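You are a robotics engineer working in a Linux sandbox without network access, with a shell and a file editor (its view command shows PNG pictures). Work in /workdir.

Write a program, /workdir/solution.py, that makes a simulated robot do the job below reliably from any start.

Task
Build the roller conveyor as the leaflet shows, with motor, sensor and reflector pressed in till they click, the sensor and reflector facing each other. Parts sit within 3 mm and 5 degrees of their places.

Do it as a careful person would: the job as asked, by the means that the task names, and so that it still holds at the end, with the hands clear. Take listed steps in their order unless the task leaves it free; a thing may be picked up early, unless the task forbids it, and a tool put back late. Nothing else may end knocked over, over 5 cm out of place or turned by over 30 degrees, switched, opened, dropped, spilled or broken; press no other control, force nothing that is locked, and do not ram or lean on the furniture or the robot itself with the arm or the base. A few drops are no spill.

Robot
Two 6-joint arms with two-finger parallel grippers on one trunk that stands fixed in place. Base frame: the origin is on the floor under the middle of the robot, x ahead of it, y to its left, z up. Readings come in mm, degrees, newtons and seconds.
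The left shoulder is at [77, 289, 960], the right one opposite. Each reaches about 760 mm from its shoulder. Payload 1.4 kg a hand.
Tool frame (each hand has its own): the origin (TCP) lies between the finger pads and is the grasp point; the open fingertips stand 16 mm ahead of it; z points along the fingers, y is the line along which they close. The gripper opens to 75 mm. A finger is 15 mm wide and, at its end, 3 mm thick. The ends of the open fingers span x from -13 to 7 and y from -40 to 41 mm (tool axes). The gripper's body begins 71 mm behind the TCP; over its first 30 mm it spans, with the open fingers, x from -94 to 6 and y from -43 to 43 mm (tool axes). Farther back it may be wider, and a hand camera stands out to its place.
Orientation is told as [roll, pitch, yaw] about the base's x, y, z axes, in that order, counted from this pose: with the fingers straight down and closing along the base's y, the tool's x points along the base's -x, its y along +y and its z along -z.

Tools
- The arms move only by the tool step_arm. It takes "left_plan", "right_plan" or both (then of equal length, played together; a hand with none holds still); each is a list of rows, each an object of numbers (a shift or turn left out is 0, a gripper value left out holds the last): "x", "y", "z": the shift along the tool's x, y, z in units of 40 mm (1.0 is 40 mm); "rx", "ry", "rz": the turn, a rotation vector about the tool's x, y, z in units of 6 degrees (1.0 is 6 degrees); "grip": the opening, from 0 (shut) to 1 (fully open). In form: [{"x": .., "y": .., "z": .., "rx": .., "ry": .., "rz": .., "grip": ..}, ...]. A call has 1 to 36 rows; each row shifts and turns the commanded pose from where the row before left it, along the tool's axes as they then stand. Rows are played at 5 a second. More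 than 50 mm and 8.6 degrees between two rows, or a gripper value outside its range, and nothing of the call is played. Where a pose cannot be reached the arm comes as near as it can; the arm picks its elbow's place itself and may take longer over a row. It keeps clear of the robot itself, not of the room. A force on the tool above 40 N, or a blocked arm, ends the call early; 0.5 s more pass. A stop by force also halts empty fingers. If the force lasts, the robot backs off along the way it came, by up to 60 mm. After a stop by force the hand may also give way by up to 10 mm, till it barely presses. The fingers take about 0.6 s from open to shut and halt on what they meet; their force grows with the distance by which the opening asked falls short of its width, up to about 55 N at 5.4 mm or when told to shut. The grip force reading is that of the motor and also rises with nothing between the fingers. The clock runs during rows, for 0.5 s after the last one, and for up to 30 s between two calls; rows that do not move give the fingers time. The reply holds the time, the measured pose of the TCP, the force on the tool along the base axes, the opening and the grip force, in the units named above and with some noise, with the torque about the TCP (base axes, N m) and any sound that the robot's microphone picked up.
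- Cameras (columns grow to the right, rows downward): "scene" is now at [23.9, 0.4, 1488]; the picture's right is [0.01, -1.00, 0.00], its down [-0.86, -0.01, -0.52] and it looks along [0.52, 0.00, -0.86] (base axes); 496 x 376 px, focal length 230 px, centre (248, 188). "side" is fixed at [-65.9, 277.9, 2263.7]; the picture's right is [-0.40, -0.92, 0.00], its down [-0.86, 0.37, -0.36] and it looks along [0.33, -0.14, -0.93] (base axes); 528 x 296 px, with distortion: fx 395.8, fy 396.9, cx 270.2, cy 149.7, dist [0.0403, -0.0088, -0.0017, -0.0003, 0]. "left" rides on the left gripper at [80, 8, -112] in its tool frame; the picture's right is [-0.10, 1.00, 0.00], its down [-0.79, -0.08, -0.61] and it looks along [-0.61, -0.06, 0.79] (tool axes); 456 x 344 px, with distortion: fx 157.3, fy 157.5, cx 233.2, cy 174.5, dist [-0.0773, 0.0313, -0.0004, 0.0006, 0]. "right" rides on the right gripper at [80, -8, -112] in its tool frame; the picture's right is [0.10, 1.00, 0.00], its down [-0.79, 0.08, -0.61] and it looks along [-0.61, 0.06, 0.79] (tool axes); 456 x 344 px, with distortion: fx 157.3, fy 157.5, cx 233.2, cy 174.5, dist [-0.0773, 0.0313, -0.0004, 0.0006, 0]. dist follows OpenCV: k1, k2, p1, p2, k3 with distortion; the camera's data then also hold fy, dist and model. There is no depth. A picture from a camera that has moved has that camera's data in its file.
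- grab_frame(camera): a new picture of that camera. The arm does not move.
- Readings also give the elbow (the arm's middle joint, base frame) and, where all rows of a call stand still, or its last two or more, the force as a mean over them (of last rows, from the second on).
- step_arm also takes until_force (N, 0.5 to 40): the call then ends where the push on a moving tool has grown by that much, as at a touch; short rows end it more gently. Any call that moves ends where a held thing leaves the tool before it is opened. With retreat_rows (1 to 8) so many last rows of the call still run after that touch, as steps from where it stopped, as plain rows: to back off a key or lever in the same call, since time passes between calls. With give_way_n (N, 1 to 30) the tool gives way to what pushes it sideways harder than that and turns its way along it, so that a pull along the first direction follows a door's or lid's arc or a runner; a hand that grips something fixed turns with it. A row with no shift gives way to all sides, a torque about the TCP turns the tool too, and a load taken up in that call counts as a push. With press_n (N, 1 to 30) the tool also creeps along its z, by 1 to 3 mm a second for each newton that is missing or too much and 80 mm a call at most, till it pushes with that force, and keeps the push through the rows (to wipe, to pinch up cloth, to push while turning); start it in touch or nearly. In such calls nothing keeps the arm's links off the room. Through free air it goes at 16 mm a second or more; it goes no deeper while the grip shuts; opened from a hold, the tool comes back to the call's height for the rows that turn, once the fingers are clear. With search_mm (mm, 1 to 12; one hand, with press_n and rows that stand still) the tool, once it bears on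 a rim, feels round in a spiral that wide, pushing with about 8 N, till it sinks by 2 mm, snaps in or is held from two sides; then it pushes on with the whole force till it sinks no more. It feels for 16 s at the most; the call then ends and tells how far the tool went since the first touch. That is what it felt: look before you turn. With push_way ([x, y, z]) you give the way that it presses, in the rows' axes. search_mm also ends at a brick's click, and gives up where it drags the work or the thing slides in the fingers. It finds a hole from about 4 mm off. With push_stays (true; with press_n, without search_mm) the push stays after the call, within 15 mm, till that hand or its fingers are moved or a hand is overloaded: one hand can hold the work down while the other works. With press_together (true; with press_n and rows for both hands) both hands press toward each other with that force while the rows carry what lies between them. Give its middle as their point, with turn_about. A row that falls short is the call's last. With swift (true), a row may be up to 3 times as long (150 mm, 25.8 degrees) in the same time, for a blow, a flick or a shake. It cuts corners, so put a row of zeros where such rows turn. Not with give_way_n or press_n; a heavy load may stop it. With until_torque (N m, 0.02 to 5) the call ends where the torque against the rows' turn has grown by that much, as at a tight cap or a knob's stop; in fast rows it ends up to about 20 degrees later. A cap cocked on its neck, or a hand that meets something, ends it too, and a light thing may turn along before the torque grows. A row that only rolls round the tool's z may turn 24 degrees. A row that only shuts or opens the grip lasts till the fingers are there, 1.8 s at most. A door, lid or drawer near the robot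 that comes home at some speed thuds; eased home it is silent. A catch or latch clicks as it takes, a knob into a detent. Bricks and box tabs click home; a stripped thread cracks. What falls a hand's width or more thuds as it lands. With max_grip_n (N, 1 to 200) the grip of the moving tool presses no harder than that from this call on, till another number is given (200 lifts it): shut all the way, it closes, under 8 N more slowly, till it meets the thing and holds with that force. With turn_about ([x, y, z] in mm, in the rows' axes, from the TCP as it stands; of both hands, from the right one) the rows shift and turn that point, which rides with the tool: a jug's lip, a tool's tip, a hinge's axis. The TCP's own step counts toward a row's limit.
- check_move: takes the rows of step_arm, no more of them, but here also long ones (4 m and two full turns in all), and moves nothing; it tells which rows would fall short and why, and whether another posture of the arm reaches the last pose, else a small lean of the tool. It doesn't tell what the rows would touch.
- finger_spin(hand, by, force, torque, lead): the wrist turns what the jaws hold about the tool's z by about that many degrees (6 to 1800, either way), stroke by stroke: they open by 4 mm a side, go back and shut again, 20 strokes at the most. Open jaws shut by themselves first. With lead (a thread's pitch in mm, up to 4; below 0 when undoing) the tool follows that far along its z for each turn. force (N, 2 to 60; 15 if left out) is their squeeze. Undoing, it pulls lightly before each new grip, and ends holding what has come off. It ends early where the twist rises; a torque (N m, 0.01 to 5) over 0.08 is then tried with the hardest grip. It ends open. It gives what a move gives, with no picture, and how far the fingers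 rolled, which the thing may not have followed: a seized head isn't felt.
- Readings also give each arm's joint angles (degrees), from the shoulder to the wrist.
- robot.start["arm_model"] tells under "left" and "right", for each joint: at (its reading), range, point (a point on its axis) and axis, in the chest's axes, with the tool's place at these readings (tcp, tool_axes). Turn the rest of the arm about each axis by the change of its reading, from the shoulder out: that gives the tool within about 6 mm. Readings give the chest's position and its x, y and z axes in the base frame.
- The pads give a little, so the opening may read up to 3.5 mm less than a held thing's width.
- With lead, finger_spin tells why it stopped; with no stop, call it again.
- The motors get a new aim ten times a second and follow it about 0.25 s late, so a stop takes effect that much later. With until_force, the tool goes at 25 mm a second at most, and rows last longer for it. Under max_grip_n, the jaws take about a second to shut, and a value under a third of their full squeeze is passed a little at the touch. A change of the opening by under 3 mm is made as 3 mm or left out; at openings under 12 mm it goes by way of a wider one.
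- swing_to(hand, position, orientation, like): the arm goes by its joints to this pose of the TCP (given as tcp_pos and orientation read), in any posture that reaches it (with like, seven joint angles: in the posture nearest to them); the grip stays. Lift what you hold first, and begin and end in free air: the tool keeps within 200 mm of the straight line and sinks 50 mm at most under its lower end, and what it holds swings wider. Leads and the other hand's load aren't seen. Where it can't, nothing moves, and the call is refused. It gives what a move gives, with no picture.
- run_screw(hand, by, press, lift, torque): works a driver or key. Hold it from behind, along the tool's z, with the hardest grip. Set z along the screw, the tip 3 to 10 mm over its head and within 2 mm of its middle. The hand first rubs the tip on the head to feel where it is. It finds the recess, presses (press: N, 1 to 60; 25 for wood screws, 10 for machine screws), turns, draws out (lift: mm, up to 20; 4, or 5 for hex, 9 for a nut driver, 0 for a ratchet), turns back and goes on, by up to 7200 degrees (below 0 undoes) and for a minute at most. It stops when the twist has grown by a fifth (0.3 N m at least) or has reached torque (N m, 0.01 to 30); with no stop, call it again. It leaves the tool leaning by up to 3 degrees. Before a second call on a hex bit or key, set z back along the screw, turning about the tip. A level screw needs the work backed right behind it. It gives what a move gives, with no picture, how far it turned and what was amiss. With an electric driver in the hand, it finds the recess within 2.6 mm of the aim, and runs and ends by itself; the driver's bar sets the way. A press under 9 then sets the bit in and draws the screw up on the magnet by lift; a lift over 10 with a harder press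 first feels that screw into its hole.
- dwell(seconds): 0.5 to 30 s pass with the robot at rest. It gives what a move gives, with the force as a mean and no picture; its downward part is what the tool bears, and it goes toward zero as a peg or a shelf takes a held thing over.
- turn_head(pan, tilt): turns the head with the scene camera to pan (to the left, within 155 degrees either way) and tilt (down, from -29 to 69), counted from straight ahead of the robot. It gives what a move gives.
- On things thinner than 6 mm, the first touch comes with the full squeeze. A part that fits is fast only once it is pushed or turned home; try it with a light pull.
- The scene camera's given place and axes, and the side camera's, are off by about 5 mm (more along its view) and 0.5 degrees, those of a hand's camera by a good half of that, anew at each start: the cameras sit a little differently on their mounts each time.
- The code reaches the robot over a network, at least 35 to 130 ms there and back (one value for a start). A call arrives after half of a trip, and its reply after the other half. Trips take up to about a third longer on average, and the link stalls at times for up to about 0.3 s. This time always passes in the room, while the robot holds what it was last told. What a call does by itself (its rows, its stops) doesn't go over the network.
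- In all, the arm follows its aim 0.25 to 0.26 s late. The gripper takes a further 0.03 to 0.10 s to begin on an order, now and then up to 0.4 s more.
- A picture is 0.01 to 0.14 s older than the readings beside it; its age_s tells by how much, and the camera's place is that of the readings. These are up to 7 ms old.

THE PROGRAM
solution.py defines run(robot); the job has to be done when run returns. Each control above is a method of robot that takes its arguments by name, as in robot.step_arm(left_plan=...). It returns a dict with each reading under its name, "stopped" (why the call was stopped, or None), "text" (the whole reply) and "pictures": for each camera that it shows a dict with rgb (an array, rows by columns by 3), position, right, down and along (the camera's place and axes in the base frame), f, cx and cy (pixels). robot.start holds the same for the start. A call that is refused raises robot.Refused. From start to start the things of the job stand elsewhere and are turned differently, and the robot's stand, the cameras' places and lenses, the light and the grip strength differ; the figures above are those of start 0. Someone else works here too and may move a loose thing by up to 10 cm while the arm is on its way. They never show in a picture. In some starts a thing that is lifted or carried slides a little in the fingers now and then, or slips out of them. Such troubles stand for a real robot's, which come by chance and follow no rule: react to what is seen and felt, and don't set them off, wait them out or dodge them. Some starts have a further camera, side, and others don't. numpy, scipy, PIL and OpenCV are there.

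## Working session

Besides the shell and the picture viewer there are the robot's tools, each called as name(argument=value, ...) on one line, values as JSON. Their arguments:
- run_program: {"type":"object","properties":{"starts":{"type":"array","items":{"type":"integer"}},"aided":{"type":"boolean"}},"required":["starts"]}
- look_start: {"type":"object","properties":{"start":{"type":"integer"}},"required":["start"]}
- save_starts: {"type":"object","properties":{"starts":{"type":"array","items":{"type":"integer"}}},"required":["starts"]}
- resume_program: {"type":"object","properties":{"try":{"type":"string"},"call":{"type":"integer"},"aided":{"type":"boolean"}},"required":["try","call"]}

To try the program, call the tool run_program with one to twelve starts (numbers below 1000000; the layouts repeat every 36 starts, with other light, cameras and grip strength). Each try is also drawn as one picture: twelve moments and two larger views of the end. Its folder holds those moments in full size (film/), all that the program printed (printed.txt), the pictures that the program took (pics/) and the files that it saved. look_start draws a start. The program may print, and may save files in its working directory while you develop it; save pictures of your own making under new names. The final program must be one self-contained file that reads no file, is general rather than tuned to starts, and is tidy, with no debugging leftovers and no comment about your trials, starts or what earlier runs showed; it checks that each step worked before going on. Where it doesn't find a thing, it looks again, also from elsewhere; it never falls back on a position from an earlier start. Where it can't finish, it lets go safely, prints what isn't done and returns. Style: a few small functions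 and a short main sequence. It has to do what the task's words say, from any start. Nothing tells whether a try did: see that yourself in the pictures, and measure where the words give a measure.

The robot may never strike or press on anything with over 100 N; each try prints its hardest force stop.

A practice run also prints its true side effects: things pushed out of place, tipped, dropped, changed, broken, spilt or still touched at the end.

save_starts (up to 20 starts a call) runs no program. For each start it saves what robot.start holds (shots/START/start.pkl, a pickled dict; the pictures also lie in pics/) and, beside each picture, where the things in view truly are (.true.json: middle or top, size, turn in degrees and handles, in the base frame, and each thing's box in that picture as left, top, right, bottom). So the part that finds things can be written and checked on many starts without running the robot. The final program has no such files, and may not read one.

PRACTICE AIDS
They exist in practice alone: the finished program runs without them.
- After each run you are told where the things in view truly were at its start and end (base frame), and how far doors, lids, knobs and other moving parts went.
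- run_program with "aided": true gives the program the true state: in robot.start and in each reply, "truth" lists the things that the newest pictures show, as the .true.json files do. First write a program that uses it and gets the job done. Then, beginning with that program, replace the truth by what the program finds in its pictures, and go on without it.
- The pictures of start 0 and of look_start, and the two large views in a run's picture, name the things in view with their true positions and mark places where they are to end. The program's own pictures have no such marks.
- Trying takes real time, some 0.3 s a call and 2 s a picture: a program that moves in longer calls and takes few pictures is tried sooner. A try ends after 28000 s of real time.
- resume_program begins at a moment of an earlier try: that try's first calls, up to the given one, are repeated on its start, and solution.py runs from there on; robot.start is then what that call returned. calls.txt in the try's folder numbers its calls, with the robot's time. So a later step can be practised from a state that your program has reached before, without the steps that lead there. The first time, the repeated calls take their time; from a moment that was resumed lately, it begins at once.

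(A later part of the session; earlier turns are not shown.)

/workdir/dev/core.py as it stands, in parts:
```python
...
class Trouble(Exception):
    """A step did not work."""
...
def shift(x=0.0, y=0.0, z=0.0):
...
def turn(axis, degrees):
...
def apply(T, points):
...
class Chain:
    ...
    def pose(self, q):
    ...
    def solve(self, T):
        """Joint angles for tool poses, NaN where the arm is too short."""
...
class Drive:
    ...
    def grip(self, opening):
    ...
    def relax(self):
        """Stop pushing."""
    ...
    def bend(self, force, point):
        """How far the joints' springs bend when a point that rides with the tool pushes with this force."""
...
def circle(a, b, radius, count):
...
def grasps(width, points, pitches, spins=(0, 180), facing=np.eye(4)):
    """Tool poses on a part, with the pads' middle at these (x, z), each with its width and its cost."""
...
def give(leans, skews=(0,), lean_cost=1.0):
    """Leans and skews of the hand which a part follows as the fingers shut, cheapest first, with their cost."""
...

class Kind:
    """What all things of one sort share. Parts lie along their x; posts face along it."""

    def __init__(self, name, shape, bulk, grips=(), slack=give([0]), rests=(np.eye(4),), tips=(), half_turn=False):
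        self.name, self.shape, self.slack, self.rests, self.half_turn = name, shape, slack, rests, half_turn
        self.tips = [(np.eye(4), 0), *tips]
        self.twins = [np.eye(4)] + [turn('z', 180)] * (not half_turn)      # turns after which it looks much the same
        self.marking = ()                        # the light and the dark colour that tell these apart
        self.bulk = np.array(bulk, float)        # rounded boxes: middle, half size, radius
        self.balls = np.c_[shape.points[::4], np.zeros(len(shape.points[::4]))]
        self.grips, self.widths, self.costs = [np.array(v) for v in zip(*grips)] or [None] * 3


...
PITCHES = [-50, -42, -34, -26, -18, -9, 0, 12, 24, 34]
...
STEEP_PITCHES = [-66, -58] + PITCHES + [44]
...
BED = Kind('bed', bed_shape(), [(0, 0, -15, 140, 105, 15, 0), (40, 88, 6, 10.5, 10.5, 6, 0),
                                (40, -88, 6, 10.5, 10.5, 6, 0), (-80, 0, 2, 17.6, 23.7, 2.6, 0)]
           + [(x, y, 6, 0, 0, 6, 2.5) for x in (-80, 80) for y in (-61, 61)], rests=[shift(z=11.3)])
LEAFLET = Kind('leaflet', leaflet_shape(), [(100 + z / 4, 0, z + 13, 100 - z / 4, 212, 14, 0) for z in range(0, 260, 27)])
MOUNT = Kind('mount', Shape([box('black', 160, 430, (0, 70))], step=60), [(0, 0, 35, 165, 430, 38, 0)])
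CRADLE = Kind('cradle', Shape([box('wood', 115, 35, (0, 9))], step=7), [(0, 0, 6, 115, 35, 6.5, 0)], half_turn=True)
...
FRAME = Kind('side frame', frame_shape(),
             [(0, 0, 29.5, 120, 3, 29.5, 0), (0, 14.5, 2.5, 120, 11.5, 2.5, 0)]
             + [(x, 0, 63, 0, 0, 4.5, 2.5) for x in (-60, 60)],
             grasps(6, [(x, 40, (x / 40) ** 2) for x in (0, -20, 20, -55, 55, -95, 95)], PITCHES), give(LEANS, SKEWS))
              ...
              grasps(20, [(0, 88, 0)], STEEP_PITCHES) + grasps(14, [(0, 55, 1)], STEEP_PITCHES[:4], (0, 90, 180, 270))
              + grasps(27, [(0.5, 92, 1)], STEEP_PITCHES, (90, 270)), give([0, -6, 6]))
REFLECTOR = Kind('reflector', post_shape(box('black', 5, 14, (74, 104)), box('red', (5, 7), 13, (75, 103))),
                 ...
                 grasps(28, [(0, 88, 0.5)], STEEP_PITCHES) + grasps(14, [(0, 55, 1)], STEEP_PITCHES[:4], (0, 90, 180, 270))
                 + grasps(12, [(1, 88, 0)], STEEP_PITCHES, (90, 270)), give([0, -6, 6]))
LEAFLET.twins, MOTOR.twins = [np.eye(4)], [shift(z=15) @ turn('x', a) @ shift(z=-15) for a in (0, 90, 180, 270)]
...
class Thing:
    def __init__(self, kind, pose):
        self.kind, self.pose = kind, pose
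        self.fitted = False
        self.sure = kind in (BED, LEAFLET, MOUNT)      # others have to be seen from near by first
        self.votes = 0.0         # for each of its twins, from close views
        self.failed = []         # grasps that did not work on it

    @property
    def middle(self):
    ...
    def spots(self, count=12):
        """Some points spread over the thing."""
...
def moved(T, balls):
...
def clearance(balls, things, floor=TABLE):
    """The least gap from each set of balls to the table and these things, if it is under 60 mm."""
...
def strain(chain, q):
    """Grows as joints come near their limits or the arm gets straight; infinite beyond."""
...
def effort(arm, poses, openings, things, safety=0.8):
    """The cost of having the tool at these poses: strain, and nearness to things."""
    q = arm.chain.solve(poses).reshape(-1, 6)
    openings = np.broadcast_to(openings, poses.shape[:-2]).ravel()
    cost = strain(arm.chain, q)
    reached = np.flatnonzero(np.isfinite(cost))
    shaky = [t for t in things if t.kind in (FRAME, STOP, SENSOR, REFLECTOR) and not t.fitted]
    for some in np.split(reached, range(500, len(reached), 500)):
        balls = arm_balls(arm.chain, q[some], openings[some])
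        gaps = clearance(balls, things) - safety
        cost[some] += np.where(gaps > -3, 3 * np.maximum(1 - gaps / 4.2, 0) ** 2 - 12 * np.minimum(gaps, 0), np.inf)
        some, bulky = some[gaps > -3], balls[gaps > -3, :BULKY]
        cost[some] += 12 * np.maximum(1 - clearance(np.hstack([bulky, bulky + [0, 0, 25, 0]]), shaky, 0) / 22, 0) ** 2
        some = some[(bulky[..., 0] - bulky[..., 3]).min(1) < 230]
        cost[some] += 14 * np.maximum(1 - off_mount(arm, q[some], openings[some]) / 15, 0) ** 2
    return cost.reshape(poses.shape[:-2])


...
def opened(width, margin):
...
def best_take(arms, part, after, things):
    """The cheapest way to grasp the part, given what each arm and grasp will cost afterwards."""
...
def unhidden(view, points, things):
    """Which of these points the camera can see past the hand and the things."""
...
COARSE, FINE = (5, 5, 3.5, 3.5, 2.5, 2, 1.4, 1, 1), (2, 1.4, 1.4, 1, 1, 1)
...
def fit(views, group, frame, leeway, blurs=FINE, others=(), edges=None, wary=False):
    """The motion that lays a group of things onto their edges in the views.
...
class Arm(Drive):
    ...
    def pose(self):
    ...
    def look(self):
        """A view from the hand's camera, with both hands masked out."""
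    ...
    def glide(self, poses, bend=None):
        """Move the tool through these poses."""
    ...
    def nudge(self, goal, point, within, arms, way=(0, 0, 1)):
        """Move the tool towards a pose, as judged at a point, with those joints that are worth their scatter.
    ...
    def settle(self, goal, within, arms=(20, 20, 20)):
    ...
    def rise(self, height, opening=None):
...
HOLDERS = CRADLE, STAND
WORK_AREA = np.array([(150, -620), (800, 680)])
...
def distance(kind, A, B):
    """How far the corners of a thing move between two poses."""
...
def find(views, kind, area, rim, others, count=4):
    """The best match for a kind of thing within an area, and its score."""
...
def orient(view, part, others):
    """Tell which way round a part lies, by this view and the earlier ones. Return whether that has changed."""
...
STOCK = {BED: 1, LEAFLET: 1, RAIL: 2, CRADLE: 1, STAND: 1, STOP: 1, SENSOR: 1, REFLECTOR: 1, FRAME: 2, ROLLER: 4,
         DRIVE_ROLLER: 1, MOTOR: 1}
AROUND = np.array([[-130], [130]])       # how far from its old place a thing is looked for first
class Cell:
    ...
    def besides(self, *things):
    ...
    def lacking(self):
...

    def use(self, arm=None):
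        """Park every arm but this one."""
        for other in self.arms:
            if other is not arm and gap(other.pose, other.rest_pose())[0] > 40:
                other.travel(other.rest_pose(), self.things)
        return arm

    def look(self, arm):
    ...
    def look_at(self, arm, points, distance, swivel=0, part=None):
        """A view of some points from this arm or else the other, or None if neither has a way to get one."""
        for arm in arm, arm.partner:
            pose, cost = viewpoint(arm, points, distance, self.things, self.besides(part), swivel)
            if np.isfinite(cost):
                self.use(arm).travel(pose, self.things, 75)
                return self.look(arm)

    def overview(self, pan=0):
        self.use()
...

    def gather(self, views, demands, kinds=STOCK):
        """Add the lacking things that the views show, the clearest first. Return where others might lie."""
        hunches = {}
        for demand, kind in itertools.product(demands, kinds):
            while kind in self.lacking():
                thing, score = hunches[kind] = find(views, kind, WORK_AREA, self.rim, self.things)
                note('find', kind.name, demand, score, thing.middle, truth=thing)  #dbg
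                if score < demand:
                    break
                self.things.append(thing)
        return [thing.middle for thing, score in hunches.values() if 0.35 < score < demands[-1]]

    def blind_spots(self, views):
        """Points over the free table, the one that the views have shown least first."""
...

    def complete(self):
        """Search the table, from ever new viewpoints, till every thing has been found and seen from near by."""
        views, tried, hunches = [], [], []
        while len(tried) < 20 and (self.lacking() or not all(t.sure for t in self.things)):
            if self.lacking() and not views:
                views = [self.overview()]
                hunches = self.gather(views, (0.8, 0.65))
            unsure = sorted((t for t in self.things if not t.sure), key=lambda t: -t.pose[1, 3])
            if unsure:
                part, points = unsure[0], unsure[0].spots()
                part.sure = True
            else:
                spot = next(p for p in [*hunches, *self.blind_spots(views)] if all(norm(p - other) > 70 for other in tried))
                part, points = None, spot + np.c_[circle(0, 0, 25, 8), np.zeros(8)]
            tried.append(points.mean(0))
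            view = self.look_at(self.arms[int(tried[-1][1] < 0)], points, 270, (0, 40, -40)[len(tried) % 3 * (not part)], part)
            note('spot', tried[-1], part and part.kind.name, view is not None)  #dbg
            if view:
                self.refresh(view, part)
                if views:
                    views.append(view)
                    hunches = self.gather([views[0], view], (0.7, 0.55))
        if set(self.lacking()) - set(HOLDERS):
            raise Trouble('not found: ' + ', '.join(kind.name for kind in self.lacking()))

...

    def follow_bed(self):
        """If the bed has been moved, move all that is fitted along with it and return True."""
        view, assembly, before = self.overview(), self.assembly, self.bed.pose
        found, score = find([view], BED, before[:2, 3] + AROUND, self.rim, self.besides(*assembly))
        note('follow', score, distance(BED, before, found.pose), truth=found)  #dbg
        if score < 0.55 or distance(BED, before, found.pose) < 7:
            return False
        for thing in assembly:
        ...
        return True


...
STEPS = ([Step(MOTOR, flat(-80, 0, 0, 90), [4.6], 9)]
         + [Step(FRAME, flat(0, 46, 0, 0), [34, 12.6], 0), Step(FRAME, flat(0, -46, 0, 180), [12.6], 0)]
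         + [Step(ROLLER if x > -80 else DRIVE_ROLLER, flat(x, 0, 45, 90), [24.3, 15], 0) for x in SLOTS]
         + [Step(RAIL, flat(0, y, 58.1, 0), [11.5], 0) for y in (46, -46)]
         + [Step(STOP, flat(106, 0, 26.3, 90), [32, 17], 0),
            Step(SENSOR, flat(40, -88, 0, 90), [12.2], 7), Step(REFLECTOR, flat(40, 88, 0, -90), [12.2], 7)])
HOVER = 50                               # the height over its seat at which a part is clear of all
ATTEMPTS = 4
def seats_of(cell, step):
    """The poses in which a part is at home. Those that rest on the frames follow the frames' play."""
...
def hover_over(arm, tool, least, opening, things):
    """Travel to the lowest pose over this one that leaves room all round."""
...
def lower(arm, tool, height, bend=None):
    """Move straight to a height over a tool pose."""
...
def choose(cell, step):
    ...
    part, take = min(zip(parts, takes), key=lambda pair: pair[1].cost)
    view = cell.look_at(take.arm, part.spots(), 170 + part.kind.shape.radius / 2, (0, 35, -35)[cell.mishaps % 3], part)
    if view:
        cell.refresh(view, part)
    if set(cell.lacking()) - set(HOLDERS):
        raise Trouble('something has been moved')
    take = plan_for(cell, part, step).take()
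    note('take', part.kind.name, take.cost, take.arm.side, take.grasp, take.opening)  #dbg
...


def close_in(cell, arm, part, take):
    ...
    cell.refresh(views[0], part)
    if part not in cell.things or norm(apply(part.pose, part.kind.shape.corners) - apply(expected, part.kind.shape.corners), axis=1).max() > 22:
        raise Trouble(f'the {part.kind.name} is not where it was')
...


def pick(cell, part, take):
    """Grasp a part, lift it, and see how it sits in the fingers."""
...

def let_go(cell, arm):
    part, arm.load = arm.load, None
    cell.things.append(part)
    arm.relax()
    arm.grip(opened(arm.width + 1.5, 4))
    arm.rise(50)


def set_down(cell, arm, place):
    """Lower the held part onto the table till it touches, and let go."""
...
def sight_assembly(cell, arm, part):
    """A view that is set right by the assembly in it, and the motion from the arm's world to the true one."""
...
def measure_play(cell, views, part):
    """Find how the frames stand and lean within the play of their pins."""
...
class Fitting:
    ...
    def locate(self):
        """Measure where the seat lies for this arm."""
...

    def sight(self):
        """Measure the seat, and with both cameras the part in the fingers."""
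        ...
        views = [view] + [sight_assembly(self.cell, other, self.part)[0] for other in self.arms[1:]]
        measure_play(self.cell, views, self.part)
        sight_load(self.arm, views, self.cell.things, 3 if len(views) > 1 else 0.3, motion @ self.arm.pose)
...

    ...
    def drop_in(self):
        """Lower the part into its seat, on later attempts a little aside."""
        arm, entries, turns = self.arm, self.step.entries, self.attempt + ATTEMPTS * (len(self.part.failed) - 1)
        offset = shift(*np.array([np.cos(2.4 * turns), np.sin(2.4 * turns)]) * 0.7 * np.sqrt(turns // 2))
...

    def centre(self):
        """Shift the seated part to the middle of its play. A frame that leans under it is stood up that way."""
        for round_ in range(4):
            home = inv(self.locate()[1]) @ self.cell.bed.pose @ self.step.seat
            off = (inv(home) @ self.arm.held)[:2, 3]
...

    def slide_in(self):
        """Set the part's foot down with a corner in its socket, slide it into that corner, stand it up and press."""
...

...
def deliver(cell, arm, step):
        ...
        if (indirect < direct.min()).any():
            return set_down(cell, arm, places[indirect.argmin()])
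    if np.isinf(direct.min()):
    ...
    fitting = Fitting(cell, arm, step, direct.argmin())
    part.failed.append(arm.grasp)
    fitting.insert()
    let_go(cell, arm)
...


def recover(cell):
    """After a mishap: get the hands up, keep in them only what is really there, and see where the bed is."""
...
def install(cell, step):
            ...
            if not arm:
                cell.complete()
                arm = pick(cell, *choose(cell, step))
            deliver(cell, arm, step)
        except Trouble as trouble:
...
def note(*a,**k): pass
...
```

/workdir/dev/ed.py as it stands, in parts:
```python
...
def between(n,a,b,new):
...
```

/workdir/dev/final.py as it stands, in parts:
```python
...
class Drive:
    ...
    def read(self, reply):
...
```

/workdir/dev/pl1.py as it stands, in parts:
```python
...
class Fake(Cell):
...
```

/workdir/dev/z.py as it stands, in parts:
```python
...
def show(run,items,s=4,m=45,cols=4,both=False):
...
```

```bash
cd /workdir/dev; ./E <<'EOF'
sub(4,'''    cost = strain(arm.chain, q)
    reached =''','''    cost = strain(arm.chain, q)
    cost[np.abs(poses[..., 2, 1]).ravel() > 0.62] = np.inf      # one finger would be under the part
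    reached =''')
sub(3,'''class Kind:''','''def lying(axis, *angles):
    """Poses of a post that has fallen over and lies on its collar."""
    return [shift(z=12) @ turn(axis, angle) @ shift(z=-12) for angle in angles]


class Kind:''')
sub(3,'''grasps(27, [(0.5, 92, 1)], STEEP_PITCHES, (90, 270)), give([0, -6, 6]))''','''grasps(27, [(0.5, 92, 1)], STEEP_PITCHES, (90, 270)), give([0, -6, 6]),
              [np.eye(4)] + lying('x', -91.3, 91.3) + lying('y', -89.3, 88.5))''')
sub(3,'''grasps(12, [(1, 88, 0)], STEEP_PITCHES, (90, 270)), give([0, -6, 6]))''','''grasps(12, [(1, 88, 0)], STEEP_PITCHES, (90, 270)), give([0, -6, 6]),
                 [np.eye(4)] + lying('x', -88.3, 88.3) + lying('y', -94.4, 93.2))''')
sub(3,'''for y in (-61, 61)], rests=[shift(z=11.3)])''','''for y in (-61, 61)],
           [g for y in (-88, 88) for g in grasps(21, [(0, 12, 0)], PITCHES, (0, 90, 180, 270), shift(40, y))],
           rests=[shift(z=11.3)])''')
sub(3,'''        self.failed = []         # grasps that did not work on it
''','''        self.failed = []         # grasps that did not work on it
        self.tries = 0           # how often it has been lowered onto its seat
''')
# phantoms
sub(8,'''    def gather(self, views, demands, kinds=STOCK):''','''    def gather(self, views, demands, kinds=STOCK, refuted=()):''')
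sub(8,'''                thing, score = hunches[kind] = find(views, kind, WORK_AREA, self.rim, self.things)''','''                others = self.things + [t for t in refuted if t.kind is kind]
                thing, score = hunches[kind] = find(views, kind, WORK_AREA, self.rim, others)''')
between(8,'''    def complete(self):''','''    def follow_bed(self):''','''    def unsettled(self):
        return set(self.lacking()) - set(HOLDERS) or not all(t.sure for t in self.things)

    def confirm(self, thing):
        """Look at a thing from up to three sides, and strike it out if it does not show. Return the views."""
        views = []
        for swivel in (0, 40, -40):
            if thing in self.things and not thing.sure:
                views += filter(None, [self.look_at(self.nearest(thing.middle), thing.spots(), 270, swivel, thing)])
                note('spot', thing.middle, thing.kind.name, len(views))  #dbg
        if views and not thing.sure:
            self.things = self.besides(thing)
        thing.sure = True
        return views

    def complete(self):
        """Search the table, from ever new viewpoints, till every thing has been found and seen from near by."""
        views, tried, hunches, refuted = [], [], [], []
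        while len(tried) < 24 and (self.lacking() or self.unsettled()):
            if self.lacking() and not views:
                views = [self.overview()]
                hunches = self.gather(views, (0.8, 0.65), refuted=refuted)
            unsure = max((t for t in self.things if not t.sure), key=lambda t: t.pose[1, 3], default=None)
            if unsure:
                spot, fresh = unsure.middle, self.confirm(unsure)
                refuted += [unsure] * (unsure not in self.things)
            else:
                spot = next(p for p in [*hunches, *self.blind_spots(views)] if all(norm(p - other) > 70 for other in tried))
                points = spot + np.c_[circle(0, 0, 25, 8), np.zeros(8)]
                fresh = list(filter(None, [self.look_at(self.nearest(spot), points, 270, (0, 40, -40)[len(tried) % 3])]))
                note('spot', spot, None, len(fresh))  #dbg
            tried.append(spot)
            if views and fresh:
                views += fresh
                hunches = self.gather([views[0], views[-1]], (0.7, 0.55), refuted=refuted)
        if set(self.lacking()) - set(HOLDERS):
            raise Trouble('not found: ' + ', '.join(kind.name for kind in self.lacking()))

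    def refresh(self, view, part):
        """Measure a part, and the things that a view shows well. Those that have gone are looked for nearby."""
        for thing in sorted(self.besides(*self.assembly), key=lambda t: t is not part):
            kind, others = thing.kind, self.besides(thing)
            shown = unhidden(view, apply(thing.pose, kind.shape.points[::4]), others).mean()
            far = norm(thing.middle - view.pose[:3, 3]) > 300 + kind.shape.radius
            if thing is not part and (kind in (MOUNT, LEAFLET) or far or shown < 0.7):
                continue
            found, score = (scan if thing is part else examine)(view, kind, thing.pose, others)
            if score < 0.6:
                nearby = find([view], kind, thing.middle[:2] + AROUND, self.rim, others)
                found, score = nearby if nearby[1] > max(score + 0.15, 0.6) else (found, score)
            note('refresh', kind.name, shown, score, distance(kind, thing.pose, found.pose), truth=found)  #dbg
            if distance(kind, thing.pose, found.pose) > 20:
                thing.votes = 0.0
            thing.sure = score > (0.42 if kind is FRAME else 0.58) or thing.sure and score > 0.4
            thing.pose = found.pose if score > 0.4 else thing.pose
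            if thing is part and score < 0.25:
                self.things.remove(thing)
            elif thing is part and score > 0.4:
                orient(view, part, others)

''')
sub(8,'''        """A view of some points from this arm or else the other, or None if neither has a way to get one."""''','''        """Look at some points with this arm or else the other, and measure what shows. Return the view, if there is one."""''')
sub(8,'''                return self.look(arm)

    def overview''','''                view = self.look(arm)
                self.refresh(view, part)
                return view

    def overview''')
sub(8,'''    def use(self, arm=None):''','''    def nearest(self, point):
        return self.arms[int(point[1] < 0)]

    def use(self, arm=None):''')
sub(9,'''    view = cell.look_at(take.arm, part.spots(), 170 + part.kind.shape.radius / 2, (0, 35, -35)[cell.mishaps % 3], part)
    if view:
        cell.refresh(view, part)
    if set(cell.lacking()) - set(HOLDERS):
        raise Trouble('something has been moved')
''','''    cell.look_at(take.arm, part.spots(), 170 + part.kind.shape.radius / 2, (0, 35, -35)[cell.mishaps % 3], part)
    if cell.unsettled():
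        cell.complete()
    if part not in cell.things:
        raise Trouble(f'the {part.kind.name} is not where it was')
''')
sub(9,'''    if part not in cell.things or norm(apply''','''    if not part.sure or norm(apply''')
# centring
between(9,'''    def sight(self):''','''        measure_play(self.cell, views''','''    def views(self):
        view, motion = self.locate()
        return [view] + [sight_assembly(self.cell, other, self.part)[0] for other in self.arms[1:]], motion

    def sight(self):
        """Measure the seat, and with both cameras the part in the fingers."""
        views, motion = self.views()
''')
between(9,'''        for round_ in range(4):
            home = inv''','''    def slide_in(self):''','''        arm, home = self.arm, self.cell.bed.pose @ self.step.seat
        for round_ in range(4):
            views, motion = self.views()
            self.part.pose = home @ shift(*(inv(home) @ motion @ arm.held)[:2, 3])
            found = fit(views, [self.part], home, (3, 1, 0.5, 0.1, 0.3, 0.5), FINE, self.cell.things)
            off = (inv(home) @ found.motion @ self.part.pose)[:2, 3]
            note('centre', (inv(home) @ self.part.pose)[:2, 3], off, found.quality)  #dbg
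            off *= np.abs(off) > (1.2, 2.2)
            if round_ == 3 or not off.any():
                return
            arm.relax()
            arm.nudge(shift(*[0, 0, 0.5] - home[:3, :2] @ off) @ arm.pose, home[:3, 3], 0, (30, 30, 30))

''')
sub(9,'''        arm, entries, turns = self.arm, self.step.entries, self.attempt + ATTEMPTS * (len(self.part.failed) - 1)''','''        arm, entries, turns = self.arm, self.step.entries, self.part.tries''')
sub(9,'''                return
            arm.relax()
            arm.rise(HOVER''','''                return
            self.part.tries += 1
            arm.relax()
            arm.rise(HOVER''')
sub(9,'''            return set_down(cell, arm, places[indirect.argmin()])''','''            part.failed.append(arm.grasp)
            return set_down(cell, arm, places[indirect.argmin()])''')
sub(9,'''def recover(cell):''','''def draw_nearer(cell, step):
    """If a seat lies at the end of the arms' reach, drag the bed a little nearer by one of its sockets."""
    bed, ways = cell.bed, shift(*np.r_[[(0, 0)], circle(0, 0, 28, 12)].T)
    tools = ways[:, None, None] @ seats_of(cell, step)[:, None] @ step.kind.grips
    cost = np.min([np.minimum(strain(arm.chain, arm.chain.solve(tools)) + step.kind.costs, 40)
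                   + norm(tools[..., :3, 3] - arm.chain.base, axis=-1) / 20 - 25 for arm in cell.arms], (0, 2, 3))
    cost[1:][clearance(moved(ways[1:] @ bed.pose, BED.balls), cell.besides(*cell.assembly), 0) < 15] = np.inf
    if cost[0] < 8 or cost.argmin() == 0:
        return
    way, take = ways[cost.argmin(), :3, 3], best_take(cell.arms, bed, (0, 0), cell.besides(bed))
    note('draw', cost, take.cost, way)  #dbg
    if take.tool is not None:
        arm = cell.use(take.arm)
        hover_over(arm, take.tool, 40, take.opening, cell.things)
        tool = inv(sight_assembly(cell, arm, bed)[1]) @ take.tool
        lower(arm, tool, 0)
        arm.settle(tool, 2)
        arm.grip(0)
        for force in range(0, 18, 2):
            if abs(arm.width - BED.widths[0]) < 4 and (arm.pose - tool)[:3, 3] @ way < 0.8 * way @ way:
                arm.glide([shift(*way) @ tool], arm.bend(force * way / norm(way), np.zeros(3)))
                note('drawn', force, arm.width, (arm.pose - tool)[:3, 3])  #dbg
        release(arm)
        cell.follow_bed()


def recover(cell):''')
sub(9,'''def let_go(cell, arm):
    part, arm.load = arm.load, None
    cell.things.append(part)
    arm.relax()
    arm.grip(opened(arm.width + 1.5, 4))
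    arm.rise(50)
''','''def release(arm):
    arm.relax()
    arm.grip(opened(arm.width + 1.5, 4))
    arm.rise(50)


def let_go(cell, arm):
    cell.things.append(arm.load)
    arm.load = None
    release(arm)
''')
sub(9,'''                cell.complete()
                arm = pick(''','''                cell.complete()
                draw_nearer(cell, step)
                arm = pick(''')
EOF
cat > pl3.py <<'EOF'
from pl1 import *
import core
for s in range(36):
    cell=Fake(s); bed=cell.bed; out=[]
    for step in STEPS:
        ways=shift(*np.r_[[(0, 0)], circle(0, 0, 28, 12)].T)
        tools = ways[:, None, None] @ seats_of(cell, step)[:, None] @ step.kind.grips
        cost = np.min([np.minimum(strain(arm.chain, arm.chain.solve(tools)) + step.kind.costs, 40)+ norm(tools[..., :3, 3] - arm.chain.base, axis=-1) / 20 - 25 for arm in cell.arms], (0, 2, 3))
        out.append((cost[0],cost.min()))
    if max(out)[0]>3: print(s,' '.join(f'{c:.0f}/{d:.0f}' for c,d in out), best_take(cell.arms, bed, (0, 0), cell.besides(bed))[::2])
EOF
python pl3.py; python pl1.py 13
```

```text
0 -1/-3 2/1 -1/-3 -2/-3 -1/-2 1/-1 -0/-2 -1/-3 2/1 -1/-3 -2/-4 -5/-6 4/2 (np.float64(0.18962874182954853), np.int64(16), np.float64(41.0))
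2 -2/-4 1/-1 -3/-5 -3/-4 -2/-4 -2/-3 -1/-2 -1/-3 0/-1 -4/-5 -3/-4 -5/-6 3/1 (np.float64(0.18857948378095327), np.int64(26), np.float64(41.0))
3 -3/-4 1/-1 -3/-4 -3/-4 -2/-4 -1/-3 -0/-2 -0/-2 0/-1 -3/-5 -1/-3 -4/-5 4/2 (np.float64(0.21653020081601462), np.int64(26), np.float64(41.0))
4 -0/-2 2/1 -2/-4 -1/-2 -1/-2 -0/-2 -0/-1 0/-1 2/0 -3/-4 1/-1 -5/-6 5/3 (np.float64(0.1863743104699908), np.int64(16), np.float64(41.0))
7 -5/-7 -3/-5 -2/-4 -6/-7 -4/-6 -3/-4 -1/-2 1/-0 -4/-5 -3/-4 8/1 0/-1 -2/-3 (np.float64(0.18043696340817533), np.int64(46), np.float64(41.0))
12 -1/-2 3/1 -1/-3 -1/-3 -0/-2 1/-1 2/0 2/1 3/1 -1/-3 2/-0 -2/-3 6/4 (np.float64(0.2059097782487308), np.int64(16), np.float64(41.0))
14 0/-1 4/2 -1/-2 -0/-1 0/-1 1/-0 2/0 3/1 4/2 -1/-3 3/2 -2/-4 7/5 (np.float64(0.19630977929982993), np.int64(16), np.float64(41.0))
15 1/-1 -0/-2 5/3 0/-1 1/-0 2/0 2/1 1/-1 -0/-2 5/3 -0/-2 6/4 -2/-3 (np.float64(0.20019322354013294), np.int64(76), np.float64(41.0))
18 -3/-4 0/-1 -3/-5 -3/-4 -2/-4 -2/-3 -0/-2 1/-1 0/-1 -4/-5 -0/-2 -4/-6 4/2 (np.float64(0.20909769946015433), np.int64(16), np.float64(41.0))
23 1/-0 5/3 -0/-1 1/-1 1/-0 2/0 3/1 2/1 5/3 -0/-2 2/-0 -2/-3 8/6 (np.float64(0.1843405850598027), np.int64(16), np.float64(41.0))
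24 -1/-2 2/1 -2/-3 -1/-2 -1/-2 -0/-2 0/-1 1/-0 2/0 -3/-4 1/-0 -4/-6 5/3 (np.float64(0.1969111170656849), np.int64(16), np.float64(41.0))
25 -3/-4 -1/-3 0/-1 -4/-5 -2/-3 -0/-2 2/0 3/2 -2/-3 0/-1 7/5 0/-1 0/-1 (np.float64(0.3747137691832987), np.int64(76), np.float64(41.0))
27 -0/-1 3/1 -2/-3 -0/-2 -0/-2 0/-1 1/-1 1/0 3/1 -2/-3 2/0 -4/-5 6/4 (np.float64(0.19721445901420215), np.int64(16), np.float64(41.0))
28 7/6 1/-0 0/-1 5/4 4/2 2/1 0/-1 -1/-3 1/-0 0/-1 -3/-4 -2/-4 -2/-3 (np.float64(0.20058705729080598), np.int64(26), np.float64(41.0))
31 3/2 -2/-3 -0/-2 2/1 1/-0 0/-1 -1/-2 -3/-4 -2/-3 -0/-2 -4/-6 -2/-4 -5/-6 (np.float64(0.18078124414697094), np.int64(26), np.float64(41.0))
35 2/1 3/1 -1/-3 2/0 2/0 1/-1 -0/-2 -1/-2 3/1 -1/-3 -2/-3 -4/-6 4/2 (np.float64(0.20712490404034672), np.int64(16), np.float64(41.0))
13 [274. 180.] -93 196 L16L10L0 L0 L7L0 R3 R1 R5^10 R8L1 R15^15L1 L1 L1 R0 R1 R1 77s
```

```bash
cd /workdir/dev; ./E <<'EOF'
sub(9,'''                   + norm(tools[..., :3, 3] - arm.chain.base, axis=-1) / 20 - 25 for arm in cell.arms], (0, 2, 3))''','''                   + norm(tools[..., :3, 3] - arm.chain.base, axis=-1) / 200 for arm in cell.arms], (0, 2, 3))''')
sub(9,'''    if cost[0] < 8 or cost.argmin() == 0:''','''    if cost[0] < 7 or cost.argmin() == 0:''')
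EOF
cat ../solution.py; python -c "
import ast,sys; ast.parse(open('final.py').read())"; python -m pyflakes final.py 2>/dev/null | head; rm -rf /tmp/src_030; cp -r ../src /tmp/src_030
```

```text
import sys; sys.path.insert(0,'/workdir/dev')
def run(robot):
    from harness import job
    job(robot,troubles=5)
```

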